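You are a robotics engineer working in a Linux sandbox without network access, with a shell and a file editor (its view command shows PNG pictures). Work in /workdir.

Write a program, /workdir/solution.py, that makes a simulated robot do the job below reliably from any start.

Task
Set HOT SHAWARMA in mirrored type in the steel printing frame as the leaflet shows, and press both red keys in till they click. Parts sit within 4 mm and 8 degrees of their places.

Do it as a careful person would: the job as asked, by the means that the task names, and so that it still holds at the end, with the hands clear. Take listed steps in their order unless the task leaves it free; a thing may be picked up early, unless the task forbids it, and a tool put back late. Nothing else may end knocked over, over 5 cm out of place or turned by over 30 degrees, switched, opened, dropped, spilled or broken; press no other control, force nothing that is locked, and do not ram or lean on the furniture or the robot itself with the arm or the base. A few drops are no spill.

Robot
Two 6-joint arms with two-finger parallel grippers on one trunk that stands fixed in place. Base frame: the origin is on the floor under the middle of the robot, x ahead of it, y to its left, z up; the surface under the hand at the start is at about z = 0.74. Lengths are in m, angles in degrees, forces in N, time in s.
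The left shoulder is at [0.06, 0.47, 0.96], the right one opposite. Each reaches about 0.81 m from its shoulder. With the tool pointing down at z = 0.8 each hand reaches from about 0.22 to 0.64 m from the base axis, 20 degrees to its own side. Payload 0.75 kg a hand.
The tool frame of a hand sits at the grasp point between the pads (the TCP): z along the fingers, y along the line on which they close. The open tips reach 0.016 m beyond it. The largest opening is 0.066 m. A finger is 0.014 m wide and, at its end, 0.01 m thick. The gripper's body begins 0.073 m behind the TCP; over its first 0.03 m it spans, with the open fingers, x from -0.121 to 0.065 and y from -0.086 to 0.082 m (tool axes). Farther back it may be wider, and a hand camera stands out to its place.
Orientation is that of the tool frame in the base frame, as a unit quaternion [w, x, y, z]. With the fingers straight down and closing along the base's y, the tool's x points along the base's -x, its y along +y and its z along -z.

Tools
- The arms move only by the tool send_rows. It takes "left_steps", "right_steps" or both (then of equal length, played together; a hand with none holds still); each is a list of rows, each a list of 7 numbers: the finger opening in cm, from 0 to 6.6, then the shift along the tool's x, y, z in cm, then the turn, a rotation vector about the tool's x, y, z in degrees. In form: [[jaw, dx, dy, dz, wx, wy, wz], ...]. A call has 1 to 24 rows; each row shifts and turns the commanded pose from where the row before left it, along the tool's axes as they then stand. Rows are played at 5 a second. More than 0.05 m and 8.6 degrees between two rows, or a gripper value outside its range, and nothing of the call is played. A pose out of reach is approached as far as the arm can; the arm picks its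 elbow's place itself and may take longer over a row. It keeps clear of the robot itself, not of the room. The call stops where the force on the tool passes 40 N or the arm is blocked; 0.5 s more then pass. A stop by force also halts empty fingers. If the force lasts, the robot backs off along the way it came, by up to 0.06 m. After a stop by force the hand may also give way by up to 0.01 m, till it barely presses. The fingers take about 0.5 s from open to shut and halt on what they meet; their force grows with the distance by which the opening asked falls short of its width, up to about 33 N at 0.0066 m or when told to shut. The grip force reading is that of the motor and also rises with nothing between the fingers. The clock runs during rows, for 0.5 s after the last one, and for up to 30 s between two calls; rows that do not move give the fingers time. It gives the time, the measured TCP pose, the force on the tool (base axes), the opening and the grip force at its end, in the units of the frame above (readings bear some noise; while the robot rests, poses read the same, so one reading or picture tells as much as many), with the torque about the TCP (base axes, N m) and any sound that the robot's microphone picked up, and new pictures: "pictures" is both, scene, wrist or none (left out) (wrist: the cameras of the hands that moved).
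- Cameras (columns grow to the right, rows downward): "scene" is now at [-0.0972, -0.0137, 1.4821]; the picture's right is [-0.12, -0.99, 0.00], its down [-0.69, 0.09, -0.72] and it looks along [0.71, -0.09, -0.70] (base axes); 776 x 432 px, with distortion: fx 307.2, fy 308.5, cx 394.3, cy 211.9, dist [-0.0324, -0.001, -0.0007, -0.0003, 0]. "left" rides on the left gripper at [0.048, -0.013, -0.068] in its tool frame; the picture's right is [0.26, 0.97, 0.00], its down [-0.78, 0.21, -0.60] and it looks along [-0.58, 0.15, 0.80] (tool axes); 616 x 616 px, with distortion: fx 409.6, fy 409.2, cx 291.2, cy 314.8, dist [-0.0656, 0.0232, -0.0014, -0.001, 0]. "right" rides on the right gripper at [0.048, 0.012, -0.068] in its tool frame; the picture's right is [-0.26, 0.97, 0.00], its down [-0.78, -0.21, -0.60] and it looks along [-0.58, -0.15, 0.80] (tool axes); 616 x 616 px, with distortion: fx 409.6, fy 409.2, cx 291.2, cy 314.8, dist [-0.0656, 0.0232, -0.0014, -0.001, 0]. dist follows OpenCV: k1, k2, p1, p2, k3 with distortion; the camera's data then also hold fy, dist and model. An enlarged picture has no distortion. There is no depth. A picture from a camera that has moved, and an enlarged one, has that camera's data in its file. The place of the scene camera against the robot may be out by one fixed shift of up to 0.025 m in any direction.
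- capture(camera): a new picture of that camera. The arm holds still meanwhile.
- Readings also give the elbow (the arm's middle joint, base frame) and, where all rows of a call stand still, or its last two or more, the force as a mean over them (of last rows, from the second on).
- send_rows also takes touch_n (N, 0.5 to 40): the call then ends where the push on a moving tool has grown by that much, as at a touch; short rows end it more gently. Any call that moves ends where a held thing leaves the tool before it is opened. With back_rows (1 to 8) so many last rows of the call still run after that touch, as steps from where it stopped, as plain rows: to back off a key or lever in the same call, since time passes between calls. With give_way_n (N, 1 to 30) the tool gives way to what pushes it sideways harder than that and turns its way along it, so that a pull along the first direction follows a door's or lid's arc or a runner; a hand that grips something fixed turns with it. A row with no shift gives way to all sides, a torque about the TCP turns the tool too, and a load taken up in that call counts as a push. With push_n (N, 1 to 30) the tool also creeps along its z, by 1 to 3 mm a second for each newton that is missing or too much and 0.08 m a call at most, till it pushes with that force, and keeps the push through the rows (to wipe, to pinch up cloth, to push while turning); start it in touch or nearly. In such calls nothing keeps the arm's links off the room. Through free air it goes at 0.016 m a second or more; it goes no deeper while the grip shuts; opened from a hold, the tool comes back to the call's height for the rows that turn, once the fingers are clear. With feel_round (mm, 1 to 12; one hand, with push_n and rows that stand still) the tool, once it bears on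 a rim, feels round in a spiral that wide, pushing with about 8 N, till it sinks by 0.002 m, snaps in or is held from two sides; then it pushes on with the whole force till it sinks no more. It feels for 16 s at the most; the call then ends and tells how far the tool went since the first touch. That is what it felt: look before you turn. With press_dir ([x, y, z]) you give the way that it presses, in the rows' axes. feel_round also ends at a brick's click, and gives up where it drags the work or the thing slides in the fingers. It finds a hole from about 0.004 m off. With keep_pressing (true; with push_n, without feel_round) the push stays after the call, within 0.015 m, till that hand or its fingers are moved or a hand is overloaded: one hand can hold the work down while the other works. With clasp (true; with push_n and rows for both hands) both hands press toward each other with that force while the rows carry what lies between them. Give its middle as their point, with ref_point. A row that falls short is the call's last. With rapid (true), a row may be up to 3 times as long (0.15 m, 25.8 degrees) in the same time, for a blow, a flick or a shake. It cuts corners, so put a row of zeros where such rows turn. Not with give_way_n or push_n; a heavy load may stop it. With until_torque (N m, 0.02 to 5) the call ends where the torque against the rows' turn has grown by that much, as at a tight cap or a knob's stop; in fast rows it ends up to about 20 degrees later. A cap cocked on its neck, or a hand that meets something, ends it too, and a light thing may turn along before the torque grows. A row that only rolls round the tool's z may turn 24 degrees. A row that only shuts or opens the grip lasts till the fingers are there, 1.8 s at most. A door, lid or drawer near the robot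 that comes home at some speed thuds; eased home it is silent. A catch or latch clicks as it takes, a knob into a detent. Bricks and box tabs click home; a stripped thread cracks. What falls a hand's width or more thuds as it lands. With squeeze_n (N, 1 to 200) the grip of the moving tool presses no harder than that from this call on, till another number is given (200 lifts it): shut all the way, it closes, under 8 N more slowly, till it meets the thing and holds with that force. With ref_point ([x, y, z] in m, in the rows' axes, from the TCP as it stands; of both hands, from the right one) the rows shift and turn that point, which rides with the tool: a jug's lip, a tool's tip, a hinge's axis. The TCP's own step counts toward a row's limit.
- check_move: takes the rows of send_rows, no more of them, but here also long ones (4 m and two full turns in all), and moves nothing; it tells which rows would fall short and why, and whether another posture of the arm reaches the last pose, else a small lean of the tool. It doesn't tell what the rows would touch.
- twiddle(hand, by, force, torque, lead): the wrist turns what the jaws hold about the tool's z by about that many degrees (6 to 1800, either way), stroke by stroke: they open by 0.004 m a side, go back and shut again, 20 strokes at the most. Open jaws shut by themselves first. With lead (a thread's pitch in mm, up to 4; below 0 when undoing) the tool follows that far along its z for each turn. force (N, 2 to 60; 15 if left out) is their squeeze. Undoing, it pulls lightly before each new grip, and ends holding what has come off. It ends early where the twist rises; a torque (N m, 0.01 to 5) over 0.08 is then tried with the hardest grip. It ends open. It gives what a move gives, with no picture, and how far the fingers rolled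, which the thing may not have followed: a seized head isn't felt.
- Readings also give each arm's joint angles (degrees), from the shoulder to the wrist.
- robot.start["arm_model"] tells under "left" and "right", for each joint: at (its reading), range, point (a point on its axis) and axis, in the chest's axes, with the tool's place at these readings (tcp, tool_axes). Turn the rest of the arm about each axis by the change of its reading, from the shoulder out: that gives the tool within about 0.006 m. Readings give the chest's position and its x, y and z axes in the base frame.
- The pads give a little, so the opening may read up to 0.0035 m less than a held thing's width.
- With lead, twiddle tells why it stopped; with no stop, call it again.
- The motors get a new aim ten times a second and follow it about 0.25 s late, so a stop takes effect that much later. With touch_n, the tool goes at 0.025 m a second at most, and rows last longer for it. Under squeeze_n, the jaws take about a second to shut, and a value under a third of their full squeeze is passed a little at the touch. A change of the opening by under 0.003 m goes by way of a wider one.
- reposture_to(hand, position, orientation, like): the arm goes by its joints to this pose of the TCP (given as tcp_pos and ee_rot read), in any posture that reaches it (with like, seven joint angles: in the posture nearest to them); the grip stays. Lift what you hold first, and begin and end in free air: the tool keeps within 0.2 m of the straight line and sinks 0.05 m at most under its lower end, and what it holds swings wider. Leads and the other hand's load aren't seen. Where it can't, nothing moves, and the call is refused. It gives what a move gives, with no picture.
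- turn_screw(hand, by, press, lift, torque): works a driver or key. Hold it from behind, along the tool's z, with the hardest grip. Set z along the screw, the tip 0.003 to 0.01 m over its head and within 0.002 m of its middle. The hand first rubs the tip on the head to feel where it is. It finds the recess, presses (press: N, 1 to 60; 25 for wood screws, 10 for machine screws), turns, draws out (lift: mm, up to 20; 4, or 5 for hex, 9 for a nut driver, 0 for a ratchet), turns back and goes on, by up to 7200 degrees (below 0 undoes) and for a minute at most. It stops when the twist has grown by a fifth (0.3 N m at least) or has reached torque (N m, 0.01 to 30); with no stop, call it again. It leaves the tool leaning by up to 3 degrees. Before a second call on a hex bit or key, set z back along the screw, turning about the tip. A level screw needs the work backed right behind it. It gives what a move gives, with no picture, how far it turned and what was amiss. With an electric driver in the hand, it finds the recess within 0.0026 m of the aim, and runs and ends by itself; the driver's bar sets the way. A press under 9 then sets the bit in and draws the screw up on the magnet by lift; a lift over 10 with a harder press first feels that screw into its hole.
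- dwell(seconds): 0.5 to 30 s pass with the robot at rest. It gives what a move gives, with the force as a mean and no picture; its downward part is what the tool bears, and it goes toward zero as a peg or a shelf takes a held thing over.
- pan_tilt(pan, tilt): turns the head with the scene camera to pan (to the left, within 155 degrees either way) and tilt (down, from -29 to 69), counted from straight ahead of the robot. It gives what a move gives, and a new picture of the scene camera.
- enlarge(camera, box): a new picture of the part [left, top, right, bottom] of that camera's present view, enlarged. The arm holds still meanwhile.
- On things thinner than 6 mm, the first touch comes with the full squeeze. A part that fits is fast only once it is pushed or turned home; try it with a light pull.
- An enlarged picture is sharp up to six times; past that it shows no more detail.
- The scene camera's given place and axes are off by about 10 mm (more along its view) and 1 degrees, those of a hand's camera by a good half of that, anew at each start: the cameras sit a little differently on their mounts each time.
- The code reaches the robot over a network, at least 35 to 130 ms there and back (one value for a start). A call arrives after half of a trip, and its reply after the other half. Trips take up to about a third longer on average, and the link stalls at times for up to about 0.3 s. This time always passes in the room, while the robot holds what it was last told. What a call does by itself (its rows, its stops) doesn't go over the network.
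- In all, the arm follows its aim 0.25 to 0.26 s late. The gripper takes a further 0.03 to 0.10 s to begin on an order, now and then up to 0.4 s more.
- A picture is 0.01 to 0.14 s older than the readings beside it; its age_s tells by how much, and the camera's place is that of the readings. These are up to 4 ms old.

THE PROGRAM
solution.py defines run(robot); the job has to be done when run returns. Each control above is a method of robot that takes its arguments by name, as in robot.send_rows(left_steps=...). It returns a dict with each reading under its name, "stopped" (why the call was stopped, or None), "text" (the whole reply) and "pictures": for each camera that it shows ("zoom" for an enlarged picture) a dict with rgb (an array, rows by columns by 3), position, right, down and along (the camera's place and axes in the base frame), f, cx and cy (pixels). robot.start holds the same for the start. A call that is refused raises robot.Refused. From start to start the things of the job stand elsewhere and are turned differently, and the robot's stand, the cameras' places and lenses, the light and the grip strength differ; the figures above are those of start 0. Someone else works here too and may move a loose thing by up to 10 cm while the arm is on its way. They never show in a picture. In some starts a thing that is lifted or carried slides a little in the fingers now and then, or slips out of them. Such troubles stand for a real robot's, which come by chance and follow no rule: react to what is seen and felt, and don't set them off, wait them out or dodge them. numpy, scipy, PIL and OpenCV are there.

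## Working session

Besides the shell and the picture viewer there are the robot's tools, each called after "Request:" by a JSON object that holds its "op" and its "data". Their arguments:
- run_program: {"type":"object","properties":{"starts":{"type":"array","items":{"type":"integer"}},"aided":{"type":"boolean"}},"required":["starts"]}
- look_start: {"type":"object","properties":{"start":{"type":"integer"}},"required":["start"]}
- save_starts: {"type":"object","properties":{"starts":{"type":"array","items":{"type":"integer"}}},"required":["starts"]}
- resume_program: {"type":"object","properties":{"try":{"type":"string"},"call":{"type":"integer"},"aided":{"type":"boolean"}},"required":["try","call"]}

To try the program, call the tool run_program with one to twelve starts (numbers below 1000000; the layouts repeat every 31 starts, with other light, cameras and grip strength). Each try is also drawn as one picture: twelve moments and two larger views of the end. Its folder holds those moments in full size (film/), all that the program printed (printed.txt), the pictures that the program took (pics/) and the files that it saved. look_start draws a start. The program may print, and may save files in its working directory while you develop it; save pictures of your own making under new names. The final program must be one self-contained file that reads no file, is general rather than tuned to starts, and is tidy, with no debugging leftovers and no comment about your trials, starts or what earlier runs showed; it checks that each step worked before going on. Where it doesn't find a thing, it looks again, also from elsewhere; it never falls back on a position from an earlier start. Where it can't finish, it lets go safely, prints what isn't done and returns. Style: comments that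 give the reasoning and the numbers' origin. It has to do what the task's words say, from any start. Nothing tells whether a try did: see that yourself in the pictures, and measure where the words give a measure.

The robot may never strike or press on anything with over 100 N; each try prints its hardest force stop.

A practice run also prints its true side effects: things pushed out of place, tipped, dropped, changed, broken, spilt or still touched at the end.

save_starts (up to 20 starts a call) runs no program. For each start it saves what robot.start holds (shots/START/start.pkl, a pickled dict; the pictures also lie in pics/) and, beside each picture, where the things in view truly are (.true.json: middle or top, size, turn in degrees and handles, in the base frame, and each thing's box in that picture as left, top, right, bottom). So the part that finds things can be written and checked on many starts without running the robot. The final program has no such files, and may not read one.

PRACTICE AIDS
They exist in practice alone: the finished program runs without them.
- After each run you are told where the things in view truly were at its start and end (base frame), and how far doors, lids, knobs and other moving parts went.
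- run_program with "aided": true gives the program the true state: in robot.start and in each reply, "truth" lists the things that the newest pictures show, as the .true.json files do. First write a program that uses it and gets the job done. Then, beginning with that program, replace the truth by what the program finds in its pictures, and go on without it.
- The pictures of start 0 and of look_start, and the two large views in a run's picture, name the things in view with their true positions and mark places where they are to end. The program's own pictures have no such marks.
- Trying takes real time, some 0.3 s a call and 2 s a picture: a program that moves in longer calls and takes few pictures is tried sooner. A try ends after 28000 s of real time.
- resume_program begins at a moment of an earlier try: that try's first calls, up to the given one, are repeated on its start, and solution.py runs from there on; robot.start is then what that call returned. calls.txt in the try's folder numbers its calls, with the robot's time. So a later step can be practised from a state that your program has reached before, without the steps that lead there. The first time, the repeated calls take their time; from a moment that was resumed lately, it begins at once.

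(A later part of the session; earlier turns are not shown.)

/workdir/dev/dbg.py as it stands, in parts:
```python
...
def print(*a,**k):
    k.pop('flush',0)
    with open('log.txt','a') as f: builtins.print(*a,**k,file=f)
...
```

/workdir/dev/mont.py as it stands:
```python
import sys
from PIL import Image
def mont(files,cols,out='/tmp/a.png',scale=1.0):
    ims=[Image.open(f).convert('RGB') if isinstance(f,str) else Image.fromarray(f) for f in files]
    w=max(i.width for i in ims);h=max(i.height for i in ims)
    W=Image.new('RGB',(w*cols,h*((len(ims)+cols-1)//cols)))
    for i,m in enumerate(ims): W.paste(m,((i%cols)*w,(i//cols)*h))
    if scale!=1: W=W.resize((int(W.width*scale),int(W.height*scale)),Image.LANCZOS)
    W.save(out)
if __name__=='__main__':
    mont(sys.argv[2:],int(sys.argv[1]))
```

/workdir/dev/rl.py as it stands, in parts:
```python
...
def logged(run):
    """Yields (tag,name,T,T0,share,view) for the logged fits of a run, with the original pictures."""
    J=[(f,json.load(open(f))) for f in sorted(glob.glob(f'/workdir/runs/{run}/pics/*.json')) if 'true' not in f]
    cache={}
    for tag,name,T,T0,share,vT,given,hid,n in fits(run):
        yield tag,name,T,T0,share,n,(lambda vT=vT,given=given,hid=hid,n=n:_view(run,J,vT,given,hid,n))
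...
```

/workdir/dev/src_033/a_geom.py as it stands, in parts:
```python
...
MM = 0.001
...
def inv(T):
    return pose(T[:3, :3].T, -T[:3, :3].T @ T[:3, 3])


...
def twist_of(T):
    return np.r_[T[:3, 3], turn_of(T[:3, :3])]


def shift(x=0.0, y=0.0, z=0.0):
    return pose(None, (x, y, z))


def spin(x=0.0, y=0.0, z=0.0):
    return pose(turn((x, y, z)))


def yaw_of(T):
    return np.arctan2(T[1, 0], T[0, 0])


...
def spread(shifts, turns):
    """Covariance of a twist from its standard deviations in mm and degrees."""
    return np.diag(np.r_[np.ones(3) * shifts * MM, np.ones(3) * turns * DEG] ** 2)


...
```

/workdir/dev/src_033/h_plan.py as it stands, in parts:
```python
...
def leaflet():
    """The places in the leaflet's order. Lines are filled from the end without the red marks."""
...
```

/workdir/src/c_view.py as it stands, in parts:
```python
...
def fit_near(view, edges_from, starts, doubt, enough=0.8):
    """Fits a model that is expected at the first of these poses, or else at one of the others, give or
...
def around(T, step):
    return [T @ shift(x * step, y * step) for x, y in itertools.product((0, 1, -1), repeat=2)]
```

View /tmp/a.png

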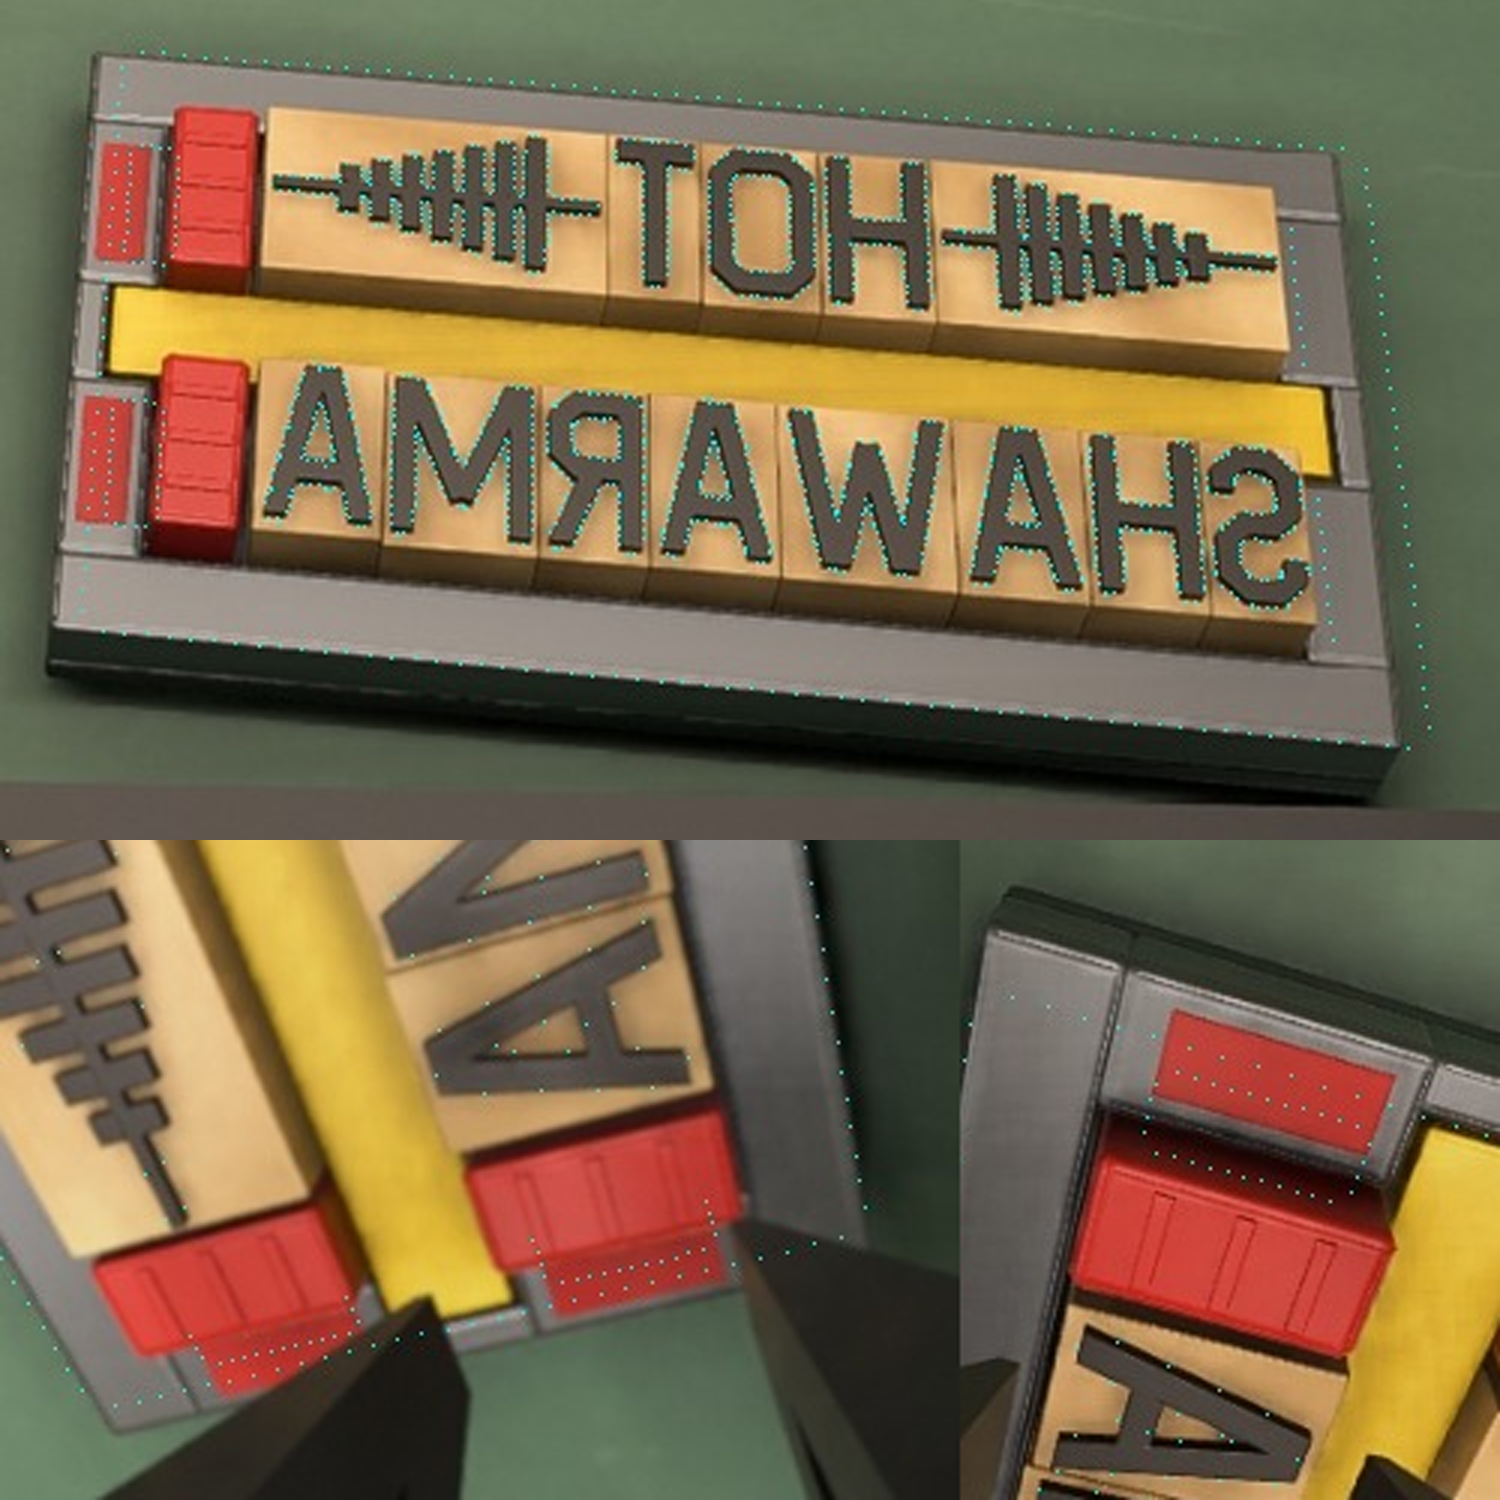

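```bash
cd /workdir && grep -E "^(placed|frame|plan|steps)" runs/038_start110/log.txt | cut -c1-170 | head -112; sed -n 55,207p src/c_view.py
```

```text
frame #1 f 0.59/308 [-2.2 -3.8 -0.8 -0.1 -0.1  0.4]
frame #2 f 0.54/308 [ 0.6 -1.  -3.3 -0.4  0.2  0.5]
frame #3 f 0.69/308 [ 0.9 -3.6 -1.3 -0.2  0.  -2.9]
plan bar 0.3 ('right', 0) 0.0 0 0.0 0.0 0.0
frame #5 f 0.83/110 [-0.3 -0.5 -0.9  0.3  0.  -0. ]
steps [-3.7 -3.6 19.8] [-2.2 -3.4 15.5] [ 0.3 -1.8 14.5] [ 0.3 -2.8 10.8] [0.4 0.4 9.9] [ 0.2 -0.1  6.2] [0.2 0.7 0.5] -1000.0
frame #6 f 0.83/142 [-0.4 -0.1 -1.  -0.  -0.1 -0. ]
placed #6 bar 1.00/73 [ 0.1 -0.3 -1.1 -0.6 -0.9 -0. ]
plan spit 1.1 ('right', 2) 0.0 0 0.0 0.0 0.0
frame #8 f 0.98/44 [ 0.   0.2 -1.1  0.3 -0.   0.4]
steps [-7.9 -4.6 19.1] [-5.5 -4.9 11.8] [-6.   0.4 11.4] [-6.1 -0.1  6.8] [-6.3  0.3  2.1] [0.5 0.1 2. ] -1000.0
frame #9 f 0.92/84 [ 1.2 -0.2 -1.5  0.1  0.1 -0.1]
placed #9 spit 0.97/190 [-0.3 -0.2  0.9  0.   1.  -0.4]
plan H 0.0 ('right', 2) 1.0 0 0.0 0.0 0.0
frame #11 f 0.81/163 [-0.7  0.3 -1.  -0.   0.1 -0.1]
steps [-6.8 -4.9 18.9] [-7.4 -4.9 11.9] [-7.9  0.4 12.7] [-7.2 -0.4  7.7] [-6.9  0.3  1. ] [0.  0.3 1.9] -2.7
frame #12 f 0.82/217 [-1.1 -0.3 -0.9 -0.1 -0.2 -0.2]
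placed #12 H 0.94/80 [ 0.5 -0.7  0.8  0.1 -0.3 -0.2]
plan O 0.0 ('right', 2) 1.0 0 0.0 0.0 0.0
frame #14 f 0.80/171 [-0.1  0.1 -1.2  0.1 -0.3 -0.1]
steps [-7.2 -4.7 19.2] [-7.3 -3.1 11.4] [-6.5 -0.1 12.1] [-6.5 -0.7  7.2] [-6.4  0.1  2.2] [1.2 0.2 3.2] -2.9
frame #15 f 0.75/221 [ 0.3 -0.1 -0.9 -0.  -0.2  0.1]
placed #15 O 0.99/84 [ 0.6 -0.5  0.7 -0.2 -0.3  0. ]
plan T 0.3 ('right', 2) 1.0 0 0.0 0.0 0.0
frame #17 f 0.78/165 [ 0.  -0.  -0.9  0.1 -0.3 -0.1]
steps [-7.9 -4.  18.4] [-7.  -5.1 10.9] [-5.6 -0.1 12.2] [-6.1 -1.1  7.4] [-6.3 -0.7  3.4] [ 0.8 -1.   3.9] -2.0
frame #18 f 0.73/219 [-0.1 -0.  -1.3 -0.  -0.2  0.1]
placed #18 T 0.96/48 [-0.4  0.3  0.7 -0.1 -0.1  0.6]
plan spit 10.6 ('right', 3) 0.0 0 25.0 0.0 [470. -90.]
plan spit 0.1 ('right', 2) 0.0 0 0.0 0.0 0.0
frame #22 f 0.87/79 [ 0.5  0.2 -1.1  0.2 -0.   0.3]
steps [-6.9 -3.8 18.1] [-10.5  -5.7  13.1] [-10.2  -5.6  12.1] [-9.1  0.2 12.8] [-8.9 -0.6  8.6] [-8.4 -0.7  4.8] [ 0.3 -0.2  5.6] -20.2
frame #23 f 0.79/175 [-0.  -0.1 -0.6  0.1 -0.1 -0.2]
placed #23 spit 0.97/190 [-1.6 -0.2  0.8 -0.1  0.4  0.1]
plan S 1.2 ('right', 0) -1.0 0 0.0 0.0 0.0
frame #25 f 0.75/163 [ 0.8  0.2 -0.7 -0.1  0.   0.1]
steps [-7.9 -4.6 18. ] [-5.9 -4.6 11.6] [-5.6  1.3 12.6] [-5.9  0.6  7.9] [-7.3  0.6  3.7] [0.3 0.6 5. ] -1000.0
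frame #26 f 0.62/234 [-0.  -0.1 -0.6 -0.2 -0.1 -0. ]
placed #26 S 0.99/72 [ 0.3 -0.3  0.6  0.1  0.6 -0.7]
plan H 1.9 ('right', 0) 1.0 0 5.0 0.0 0.1
frame #28 f 0.67/165 [-0.2  0.3 -0.5 -0.2 -0.  -0. ]
steps [-5.9 -3.2 18.4] [-8.2 -3.2 12.1] [-8.1  1.2 12.1] [-9.2  0.4  7.2] [-9.3  1.3  5.4] [0.7 1.2 4.7] -1.9
frame #29 f 0.63/229 [-0.  -0.4 -1.  -0.4 -0.1  0.1]
placed #29 H 0.91/80 [ 0.2 -0.4  0.7 -0.   0.4  0.2]
plan A 1.0 ('right', 2) 0.0 0 0.0 0.0 0.0
frame #31 f 0.62/183 [ 0.3  0.6 -0.3 -0.  -0.2 -0. ]
steps [-7.  -4.5 18.8] [-7.2 -5.4 12. ] [-6.5  0.7 10.4] [-6.3  0.   6.7] [-7.5 -0.   2.6] [0.2 0.  4.9] -1.7
frame #32 f 0.58/241 [-0.2 -0.6 -0.6 -0.3 -0.2 -0.1]
placed #32 A 0.96/75 [-0.7  0.2 -0.2  0.3 -1.4  0.4]
plan W 1.2 ('right', 2) 0.0 0 5.0 0.0 0.1
frame #34 f 0.51/187 [-0.2  0.6 -0.3 -0.1 -0.2  0.2]
steps [-7.4 -3.3 19.6] [-7.9 -4.  10.2] [-7.3  0.  10. ] [-7.5 -0.2  6.4] [-7.7 -0.6  3.3] [ 0.7 -0.4  4.3] -5.9
frame #35 f 0.50/239 [ 0.4 -0.4 -0.  -0.1 -0.2 -0.1]
placed #35 W 0.92/104 [-1.7  0.3 -0.6 -0.2 -0.3 -0.5]
plan A 10.8 ('right', 2) 1.0 0 -15.0 0.0 1.1
frame #37 f 0.69/211 [ 0.3  0.2 -0.3 -0.   0.3  0.1]
steps [-8.3 -3.6 18.4] [-9.1 -4.  10.7] [-9.9  0.6 10.4] [-10.    0.1   6.5] [-9.9  0.2  1.8] [-0.4 -0.1  1.8] -3.6
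frame #38 f 0.51/279 [ 0.  -0.3 -0.1 -0.1  0.  -0.1]
placed #38 A 0.93/75 [-1.2  0.  -0.4  0.4 -0.8  0.4]
plan R 2.9 ('right', 0) -1.0 0 0.0 0.0 0.0
frame #40 f 0.83/160 [ 2.3  0.1 -1.2 -0.1 -0.  -0.1]
steps [-7.5 -4.8 17.7] [-8.9 -3.  11.3] [-9.5  0.4 10.1] [-9.8  0.6  9.2] [-9.8  0.7  9.2] [-10.2   1.2   7.1] [-2.5  1.1  5.9] [-1.8  1.2  7.6] -2.5
frame #41 f 0.63/238 [-2.   0.3 -0.  -0.1  0.   0.1]
placed #41 R 1.00/82 [-1.6  0.1  0.   0.4 -0.5  0.1]
plan M 22.4 ('left', 2) -1.0 0 40.0 -10.0 [450. -70.]
plan M 1.4 ('right', 2) 0.0 0 0.0 0.0 0.0
frame #45 f 0.66/125 [-0.6  0.  -0.2  0.1 -0.  -0.2]
steps [-9.1 -3.9 17.5] [-8.7 -3.8 12. ] [-9.6  0.9 12.3] [-8.6 -0.   7.1] [-9.2  0.4  4.4] [0.2 0.6 5.5] -3.9
frame #46 f 0.49/239 [ 0.7 -0.5  0.5 -0.1  0.2  0.2]
placed #46 M 0.90/106 [-2.  -0.1 -0.6 -0.  -0.3  0. ]
plan A 10.8 ('left', 0) -1.0 0 30.0 0.0 4.6
frame #48 f 0.86/129 [ 3.4 -0.6 -0.3 -0.5 -0.2 -0.5]
steps [-9.3 -2.5 18.9] [-10.7  -2.1  10.4] [-8.7 -0.5  9.4] [-8.6 -0.8  6.2] [-10.7   0.2   2.7] [-0.5  0.3  3.2] -3.1
frame #49 f 0.68/170 [ 0.2  0.6 -1.  -0.5 -0.2  0.2]
placed #49 A 0.91/75 [-1.2  0.5  1.1 -0.1  1.1 -0.1]
frame #50 f 0.40/496 [-3.3  0.4 -0.6 -0.   0.2  0.3]
placed #50 spit 0.94/190 [ 4.2 -0.7  0.1  0.2  0.2  0.1]
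placed #50 H 0.99/80 [-4.9  0.6 -0.4 -0.3  0.5  0.2]
placed #50 O 0.92/84 [-5.1  0.4 -0.5 -0.5  0.5 -0.1]
placed #50 T 0.96/48 [-5.2  0.4 -0.1 -0.3  0.3  0.2]
placed #50 spit 0.96/190 [-6.2  0.3  0.2 -0.2  0.1  0.3]
placed #50 S 0.99/72 [ 3.8 -1.1 -0.2  0.1 -0.5  0.3]
placed #50 H 0.99/80 [ 4.  -1.4 -0.1 -0.1 -0.6  0.1]
placed #50 A 0.91/75 [-4.   1.1 -0.2  0.2  0.4  0.3]
placed #50 W 0.95/104 [-4.1  0.7  0.1  0.   0.   0.4]
placed #50 A 0.95/75 [-4.3  0.6 -0.2 -0.1  0.3  0.2]
placed #50 R 0.91/82 [-4.4  0.4 -0.2  0.4  0.2  0.6]
placed #50 M 0.98/106 [-4.6  0.1 -0.2  0.1  0.4  0.2]
placed #50 A 0.97/75 [-4.7  0.5  0.1 -0.1  0.1  0.2]
plan key 1.9 ('right', 0) 1.0 0 0.0 0.0 0.0
frame #52 f 0.63/132 [-4.8  0.4 -1.2 -0.   0.1  0.2]
steps [-12.6  -3.1  18.6] [-0.9 -1.9 16. ] [-1.5 -2.4  8.9] [-1.2 -0.3  9.1] [-2.5 -0.5  7. ] [-2.8  0.5  3.1] -1.2
frame #53 f 0.60/502 [ 4.8 -0.5  0.5  0.  -0.1 -0.1]
placed #53 spit 0.92/190 [ 4.  -0.1  0.3  0.2  0.1 -0. ]
placed #53 H 0.97/80 [-4.7  0.1 -0.1 -0.2  0.5 -0.1]
placed #53 O 0.89/84 [-4.8 -0.1 -0.3 -0.6  0.5 -0.1]
placed #53 T 0.90/48 [-4.8  0.   0.1 -0.1  0.3  0. ]
placed #53 spit 0.94/190 [-5.4 -0.1  0.3 -0.2  0.1  0.1]
placed #53 S 0.96/72 [ 4.1 -0.4  0.1  0.1 -0.4  0.1]
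placed #53 H 1.00/80 [ 4.2 -0.5  0.   0.1 -0.6  0.1]
placed #53 A 0.96/75 [-4.2  0.4  0.1  0.1  0.4  0.1]
placed #53 W 0.96/104 [-4.2  0.2  0.1 -0.2  0.   0.2]
placed #53 A 0.92/75 [-4.5  0.3  0.  -0.1  0.3  0.1]
placed #53 R 0.93/82 [-4.5  0.2 -0.1  0.2  0.3  0.4]
placed #53 M 0.96/106 [-4.7 -0.  -0.   0.1  0.3  0.1]
placed #53 A 0.93/75 [-4.8  0.2  0.  -0.1  0.1  0.3]
plan key 2.9 ('left', 2) -1.0 0 5.0 0.0 0.1
frame #55 f 0.73/196 [-3.4  1.  -0.6 -0.2 -0.1 -0.1]
steps [-12.4  -3.3  16.9] [ 0.5 -1.4 16.7] [-0.2 -1.4 12.7] [ 0.6 -0.4 11.5] [-0.4 -1.2  6.1] [-1.2 -0.3  1.3] -2.0
frame #56 f 0.64/502 [ 3.5 -0.9  0.3 -0.  -0.   0.1]
placed #56 spit 0.92/190 [ 4.1 -0.1  0.2  0.2  0.1 -0.1]
placed #56 H 0.99/80 [-4.8  0.1 -0.1 -0.3  0.5  0.1]
        r2 = np.minimum(x * x + y * y, 2.5)    # the lens formula folds back far outside the picture
        k1, k2, p1, p2 = self.dist[:4]
        k = 1 + k1 * r2 + k2 * r2 * r2
        return self.centre + self.f * np.stack([x * k + 2 * p1 * x * y + p2 * (r2 + 2 * x * x),
                                                y * k + 2 * p2 * x * y + p1 * (r2 + 2 * y * y)], -1)

    def pixels(self, points):
        return self.project(apply(inv(self.T), points))

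    def inside(self, pixels, border=3):
        return np.all((pixels >= border) & (pixels <= self.size - 1 - border), -1)

    def cover(self, mask, points, border=3):
        """Paints the convex body with these corners (camera's axes) into the mask."""
        hull = cv2.convexHull(np.int32(np.clip(self.project(points), -5000, 5000)))
        cv2.fillConvexPoly(mask, hull, 1)
        if border:
            cv2.polylines(mask, [hull], True, 1, 2 * border)
        return mask

    def plan(self, image, grid, z, outside=0.0):
        """The image as it would look from straight above, for things at height z."""
        pixels = np.float32(self.pixels(grid.points(z)))
        return cv2.remap(np.float32(image), pixels[..., 0], pixels[..., 1], cv2.INTER_LINEAR,
                         borderValue=(outside,) * 3)


class Grid:
    """A patch of the table in cells; columns run along x and rows along y."""

    def __init__(self, low, high, cell):
        self.low, self.cell = np.array(low[:2], float), cell
        self.xs, self.ys = (np.arange(low[i], high[i], cell) for i in (0, 1))

    def points(self, z):
        x, y = np.meshgrid(self.xs, self.ys)
        return np.stack([x, y, np.full_like(x, z)], -1)

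    def cells(self, points):
        return (np.asarray(points)[..., :2] - self.low) / self.cell


def seek_edges(view, T, edges, reach, hidden):
    """Looks up to `reach` pixels to either side of each edge sample for the steepest fall.
    Gives the points in view, the normals, the pixels found and whether each is a true edge."""
    at = view.project(apply(T, edges[:, :3]))
    ok = view.inside(at) & (apply(T, edges[:, :3])[:, 2] > 0.015)
    ok[ok] = hidden[np.int32(at[ok, 1]), np.int32(at[ok, 0])] == 0
    edges, at = edges[ok], at[ok]
    along, out = (view.project(apply(T, edges[:, :3] + 1e-4 * edges[:, k:k + 3])) - at for k in (3, 6))
    normal = along[:, ::-1] * (-1, 1) / (np.linalg.norm(along, axis=1, keepdims=True) + 1e-12)
    normal *= np.where((normal * out).sum(1) < 0, -1, 1)[:, None]
    steps = np.arange(-reach - 1, reach + 1.01, 0.5)
    line = at[:, None] + normal[:, None] * steps[:, None]
    channel = np.int32(edges[:, 9])
    colours = np.stack([map_coordinates(view.smooth()[..., c], (line[..., 1], line[..., 0]), order=1, mode="nearest")
                        for c in range(3)], -1)
    profile = (np.log(colours) * MIX[channel][:, None]).sum(-1)
    fall = profile[:, :-2] - profile[:, 2:]
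    cell = np.int32(np.clip(line[:, 1:-1], 0, view.size - 1))
    fall[hidden[cell[..., 1], cell[..., 0]] > 0] = 0
    # Of two like edges the nearer is the likelier one.
    rows = np.arange(len(at))
    best = (fall * (1 - 0.5 * (steps[1:-1] / (reach + 1)) ** 2)).argmax(1)
    sharp = fall[rows, best] > LEAST_FALL[channel]
    # Logarithms shift an edge towards its dark side, so its place is taken from the plain
    # colours: the middle of their change within 1.5 pixels.
    near = np.clip(best[:, None] + np.arange(-3, 4), 0, fall.shape[1] - 1)
    change = (colours[:, :-2] - colours[:, 2:])[rows[:, None], near]
    change = (change * change[:, 3:4]).sum(-1)
    change = np.maximum(change - 0.5 * change.max(1, keepdims=True), 0) + 1e-9
    offset = (steps[near + 1] * change).sum(1) / change.sum(1)
    return edges[:, :3], normal, at + normal * offset[:, None], sharp


class Fit:
    """A model laid over a picture. T is its pose in the camera's axes; `free` is the pose that
    the picture alone favours, and `weight` the inverse covariance of a twist of that;
    `share` of the `count` edge samples in view lie on an edge."""

    def __init__(self, view, edges_from, T, prior, reach, hidden=None, flaw=0.15 * MM):
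        hidden = view.hidden if hidden is None else hidden
        first, stiffness = T, np.linalg.inv(prior)
        reaches = [reach * 0.6 ** k for k in range(12) if reach * 0.6 ** k > 3]
        for reach in reaches[:1] + reaches + [3, 3]:
            edges = edges_from(inv(T)[:3, 3])
            points, normal, found, sharp = seek_edges(view, T, edges, reach, hidden)
            self.count = len(points)
            if sharp.sum() < 8:
                self.weight, pull, self.share = np.zeros((6, 6)), np.zeros(6), 0.0
                break
            for _ in range(3):
                seen = apply(T, points)
                at = view.project(seen)
                miss = ((found - at) * normal).sum(1)
                slope = np.stack([((view.project(apply(T, points + 1e-5 * axis)) - at) * normal).sum(1)
                                  for axis in np.eye(3)], 1) / 1e-5
                J = np.c_[slope, np.cross(points, slope)]
                noise = np.hypot(0.4, flaw * view.f[0] / seen[:, 2])
                scale = np.maximum(noise, reach / 4)
                # Neighbouring samples err alike, so together they count as some 40 at the most.
                w = sharp / (1 + (miss / scale) ** 2) ** 2 / scale ** 2 * min(1.0, 40 / sharp.sum())
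                self.weight = J.T @ (J * w[:, None])
                step = np.linalg.solve(self.weight + stiffness, J.T @ (w * miss) - stiffness @ twist_of(inv(first) @ T))
                T = T @ from_twist(step)
                pull = J.T @ (w * miss) - self.weight @ step
            self.share = np.mean(sharp & (np.abs(miss) < 1.8 * noise))
        self.T = T
        self.free = T @ from_twist(np.linalg.solve(self.weight + np.linalg.inv(spread(30, 30)), pull))
        # However many edges agree, model and lens leave a doubt, most of all in the distance.
        ray = np.r_[inv(T)[:3, 3], 0, 0, 0]
        floor = spread(0.1, 0.12) + np.outer(ray, ray) * 0.005 ** 2
        self.weight = self.weight @ np.linalg.inv(np.eye(6) + floor @ self.weight)

    def good(self, share=0.5):
        return self.share >= share and self.share * self.count >= 20


def fit_part(view, name, T, prior, reach):
    return Fit(view, model(name), T, prior, reach)


def fit_near(view, edges_from, starts, doubt, enough=0.8):
    """Fits a model that is expected at the first of these poses, or else at one of the others, give or
    take `doubt`. The pose found includes what is left of the camera's error at this posture,
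    which is just what the next short move has to allow for."""
    best = None
    for T in starts:
        seen = inv(view.T) @ T
        carry = adjoint(inv(seen))
        reach = np.clip(1.2 * np.sqrt(doubt[0, 0]) * view.f[0] / max(seen[2, 3], 0.1), 4, 16)
        fit = Fit(view, edges_from, seen, doubt + carry @ spread(1, 0.3) @ carry.T, reach)
        if best is None or fit.good(best.share + 0.1):    # a pose further off has to match clearly better
            best = fit
        if best.good(enough):
            break
    return view.T @ best.T, best


def bar_ends(view, T):
    """The bar's long sides match wherever it lies along them. For each end in sight: whether it is there too."""
    (x, y, z), verdicts = SIZE["bar"] * (0.5, 0.4, 1), []
    for end in (-1, 1):
        edges = Edges(1 * MM)
        edges.add((end * x, -y, z), (end * x, y, z), (end, 0, 0), "yellow")
        sharp = seek_edges(view, inv(view.T) @ T, edges.array(), 4, view.hidden)[3]
        if len(sharp) >= 3:
            verdicts.append(sharp.mean() > 0.6)
    return verdicts


def around(T, step):
    return [T @ shift(x * step, y * step) for x, y in itertools.product((0, 1, -1), repeat=2)]
```

```bash
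cd /workdir && cat dev/rl.py dev/lib.py
```

```text
from lib import *
class Dummy: pass
def load011(s):
    V,TH,A,model=pickle.load(open(f'/workdir/runs/011_start{s}/log.pkl','rb'))
    things=[Thing(n,T) for n,T in TH]
    arms={}
    for side,(e,seat) in zip(('right','left'),A):
        a=Arm.__new__(Arm);a.side=side;a.chain=Chain(model[side],shift(0,0,.96));a.errors=e.copy();a.seat=seat;arms[side]=a
    h=Head.__new__(Head);h.errors=np.zeros(6);arms['head']=h
    views=[]
    for o,rgb,T,given,f,c,dist,hid,q,S in V:
        v=View(dict(rgb=rgb,f=f[0],fy=f[1],cx=c[0],cy=c[1],dist=dist,right=given[:3,0],down=given[:3,1],along=given[:3,2],position=given[:3,3]))
        v.T=T;v.hidden=hid;v.q=q;v.owner=arms[o];v.sightings={}
        for k,(free,w,m,sh) in S.items():
            F=Dummy();F.free=F.T=free;F.weight=w;F.misfit=m;F.share=sh;v.sightings[None if k is None else things[k]]=F
        views.append(v)
    return views,things,arms
U=np.r_[[MM]*3,[DEG]*3]
import base64,os
from PIL import Image
exec(open('/workdir/dev/dbg.py').read().replace('precision=1','precision=2'));print=builtins.print
def state(path): return restore(None,base64.b64encode(open(path,'rb').read()))
def picture(path,job=None):
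    d=json.load(open(path.replace('.png','.json')));d['rgb']=np.array(Image.open(path).convert('RGB'))
    v=View(d)
    if job:
        side=path.split('_')[-1][:-4]
        if side in('right','left'):
            a=job.arms[side=='left'];v.owner=a;T=v.given@inv(a.seat);v.q=a.chain.inverse(T);v.T=a.camera(v)
        else: v.owner=job.head;v.T=job.head.camera(v)
    return v
def dots(im,view,name,seen,k=1,col=(0,255,255)):
    E=part_edges(name,inv(seen)[:3,3]);Q=apply(seen,E[:,:3]);u=view.project(Q[Q[:,2]>.015])
    for x in u[view.inside(u)]: cv2.circle(im,(int(round((x[0]+.5)*k-.5)),int(round((x[1]+.5)*k-.5))),1,col,-1)
    return im
def fits(run):
    out=[];f=open(f'/workdir/runs/{run}/fits.pkl','rb')
    while 1:
        try: out.append(pickle.load(f))
        except EOFError: return out
def logged(run):
    """Yields (tag,name,T,T0,share,view) for the logged fits of a run, with the original pictures."""
    J=[(f,json.load(open(f))) for f in sorted(glob.glob(f'/workdir/runs/{run}/pics/*.json')) if 'true' not in f]
    cache={}
    for tag,name,T,T0,share,vT,given,hid,n in fits(run):
        yield tag,name,T,T0,share,n,(lambda vT=vT,given=given,hid=hid,n=n:_view(run,J,vT,given,hid,n))
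def _view(run,J,vT,given,hid,n):
    c=[f for f,d in J if np.abs(np.array(d['position'])-given[:3,3]).max()<1e-6 and np.abs(np.array(d['along'])-given[:3,2]).max()<1e-3]
    if len(c)>1:
        ref=cv2.imread(f'/workdir/runs/{run}/v{n:03d}.jpg').astype(int)
        c=[min(c,key=lambda f:(lambda im:np.abs(im-ref).mean() if im.shape==ref.shape else 999)(cv2.imread(f[:-4]+'png')))]
    v=picture(c[0][:-4]+'png');v.T=vT;v.hidden=np.unpackbits(hid)[:v.hidden.size].reshape(v.hidden.shape);v.file=c[0]
    return v
import glob,pickle,json,sys
exec(''.join(open(f).read() for f in sorted(glob.glob('/workdir/src/*.py'))),globals())
np.set_printoptions(suppress=True,linewidth=200,precision=3)
from mont import mont
def tname(n):
    if n.startswith('letter'): return n.split()[1].upper()
    return {'steel printing frame':'frame','yellow spacing bar':'bar','spit picture block':'spit','red locking key':'key'}.get(n)
def tpose(t): return shift(t['centre'][0],t['centre'][1],TABLE)@spin(z=t['yaw']*DEG)
def truth(s):
    return [(tname(t['name']),tpose(t)) for t in json.load(open(f'/workdir/shots/{s%31}/pics/000_scene.true.json'))['things']]
def draw(im,view,name,T,col=(0,0,255),r=0):
    E=part_edges(name,inv(T)[:3,3]);Q=apply(T,E[:,:3]);u=view.project(Q[Q[:,2]>.015])
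    for x in u[view.inside(u)]: cv2.circle(im,(int(round(x[0])),int(round(x[1]))),r,col,-1)
    return im
```

```bash
cd /workdir && export PYTHONPATH=dev:$PYTHONPATH && cat > dev/fr1.py <<'E'
from rl import *
import sys
for run in sys.argv[1:]:
    places=leaflet();F=None;done={}
    for tag,name,T,T0,share,n,get in logged(run):
        if tag=='frame':
            F=T
            parts=[(places[i].name,P) for i,P in done.items()]
            if len(parts)>=12 and (share<0.7):
                v=get();edges=functools.partial(forme_edges,parts);out=[]
                for starts in (around(T0,4*MM),around(T0,4*MM)+[T0@shift(x*MM) for x in (8,-8,12,-12)]):
                    A=fit_near(v,edges,starts,spread([2.5,2.5,0],[0,0,1]),0.55)[0]
                    A,fit=fit_near(v,edges,[A],spread([1,1,0],[0,0,.3]))
                    out.append('%.2f %s'%(fit.share,(twist_of(inv(T0)@A)/U)[:2].round(1)))
                print(run,n,v.file[-9:-5],'%.2f'%share,(twist_of(inv(T0)@T)/U)[:2].round(1),'|',*out)
        if tag=='placed':
            N=inv(F)@T0
            i=min(range(len(places)),key=lambda i:np.linalg.norm(places[i].T[:3,3]-N[:3,3]))
            if i not in done: done[i]=shift(*places[i].T[:3,3])@spin(z=np.round(yaw_of(N)/np.pi)*np.pi)@shift(twist_of(inv(T0)@T)[0])
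E
python3 dev/fr1.py 038_start110 038_start49 038_start79 038_start80
```

```text
038_start110 45 ight 0.66 [-0.6  0. ] | 0.66 [-0.6  0. ] 0.66 [-0.6  0. ]
038_start110 46 ight 0.49 [ 0.7 -0.5] | 0.55 [ 0.7 -0.5] 0.55 [ 0.7 -0.5]
038_start110 49 left 0.68 [0.2 0.6] | 0.74 [0.2 0.6] 0.74 [0.2 0.6]
038_start110 50 zoom 0.40 [-3.3  0.4] | 0.40 [-3.3  0.4] 0.40 [-3.3  0.4]
038_start110 52 ight 0.63 [-4.8  0.4] | 0.64 [-4.8  0.4] 0.64 [-4.8  0.4]
038_start110 53 zoom 0.60 [ 4.8 -0.5] | 0.50 [ 0.3 -0.1] 0.50 [ 0.3 -0.1]
038_start110 56 zoom 0.64 [ 3.5 -0.9] | 0.47 [-0.3 -0.8] 0.47 [-0.3 -0.8]
038_start110 57 ight 0.53 [-0.3  0. ] | 0.42 [-2.9  0. ] 0.42 [-2.9  0. ]
038_start110 58 ight 0.62 [ 0.5 -0.1] | 0.48 [-2.6  0.1] 0.48 [-2.6  0.1]
038_start110 59 zoom 0.63 [ 5.5 -4.3] | 0.37 [ 1.5 -3.1] 0.37 [ 1.5 -3.1]
038_start110 60 zoom 0.64 [ 0.  -0.1] | 0.41 [-4.2 -0.2] 0.41 [-4.2 -0.2]
038_start110 61 left 0.51 [2.1 1.7] | 0.45 [-0.7  1.9] 0.45 [-0.7  1.9]
038_start110 62 zoom 0.64 [ 6.2 -3.6] | 0.48 [ 1.2 -3.4] 0.48 [ 1.2 -3.4]
038_start110 63 zoom 0.64 [-0.1 -0.3] | 0.42 [-4.4 -0.4] 0.42 [-4.4 -0.4]
038_start110 64 ight 0.68 [-0.1  0.1] | 0.52 [-3.1  0.3] 0.52 [-3.1  0.3]
038_start110 65 zoom 0.58 [ 0.2 -0.2] | 0.54 [-4.9  0.1] 0.54 [-4.9  0.1]
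038_start49 46 ight 0.63 [ 0.5 -0.3] | 0.63 [ 0.5 -0.3] 0.63 [ 0.5 -0.3]
038_start49 47 ight 0.56 [0.1 0.5] | 0.62 [0.1 0.5] 0.62 [0.1 0.5]
038_start49 50 ight 0.70 [-0.3  0.5] | 0.67 [-0.3  0.5] 0.67 [-0.3  0.5]
038_start49 51 zoom 0.55 [-0.2 -0.7] | 0.55 [-0.2 -0.7] 0.55 [-0.2 -0.7]
038_start79 47 ight 0.49 [-1.3  0.6] | 0.49 [-1.3  0.6] 0.49 [-1.3  0.6]
038_start79 48 ight 0.49 [ 0.5 -0.5] | 0.55 [ 0.5 -0.5] 0.55 [ 0.5 -0.5]
038_start79 51 left 0.50 [-2.2  0.6] | 0.62 [2.7 0.6] 0.62 [2.7 0.6]
038_start79 52 zoom 0.57 [-3.2  0.4] | 0.57 [-3.2  0.4] 0.57 [-3.2  0.4]
038_start79 58 zoom 0.65 [-1.7 -0.6] | 0.57 [-2.2 -0.3] 0.57 [-2.2 -0.3]
038_start79 59 ight 0.52 [-0.8  0.3] | 0.47 [-1.  -0.1] 0.47 [-1.  -0.1]
038_start79 61 zoom 0.67 [ 0.8 -0.4] | 0.57 [ 0.3 -0.1] 0.57 [ 0.3 -0.1]
038_start80 50 ight 0.64 [ 0.3 -0.1] | 0.60 [ 0.1 -0.1] 0.60 [ 0.1 -0.1]
038_start80 51 ight 0.67 [0.2 0.1] | 0.62 [0.  0.1] 0.62 [0.  0.1]
```

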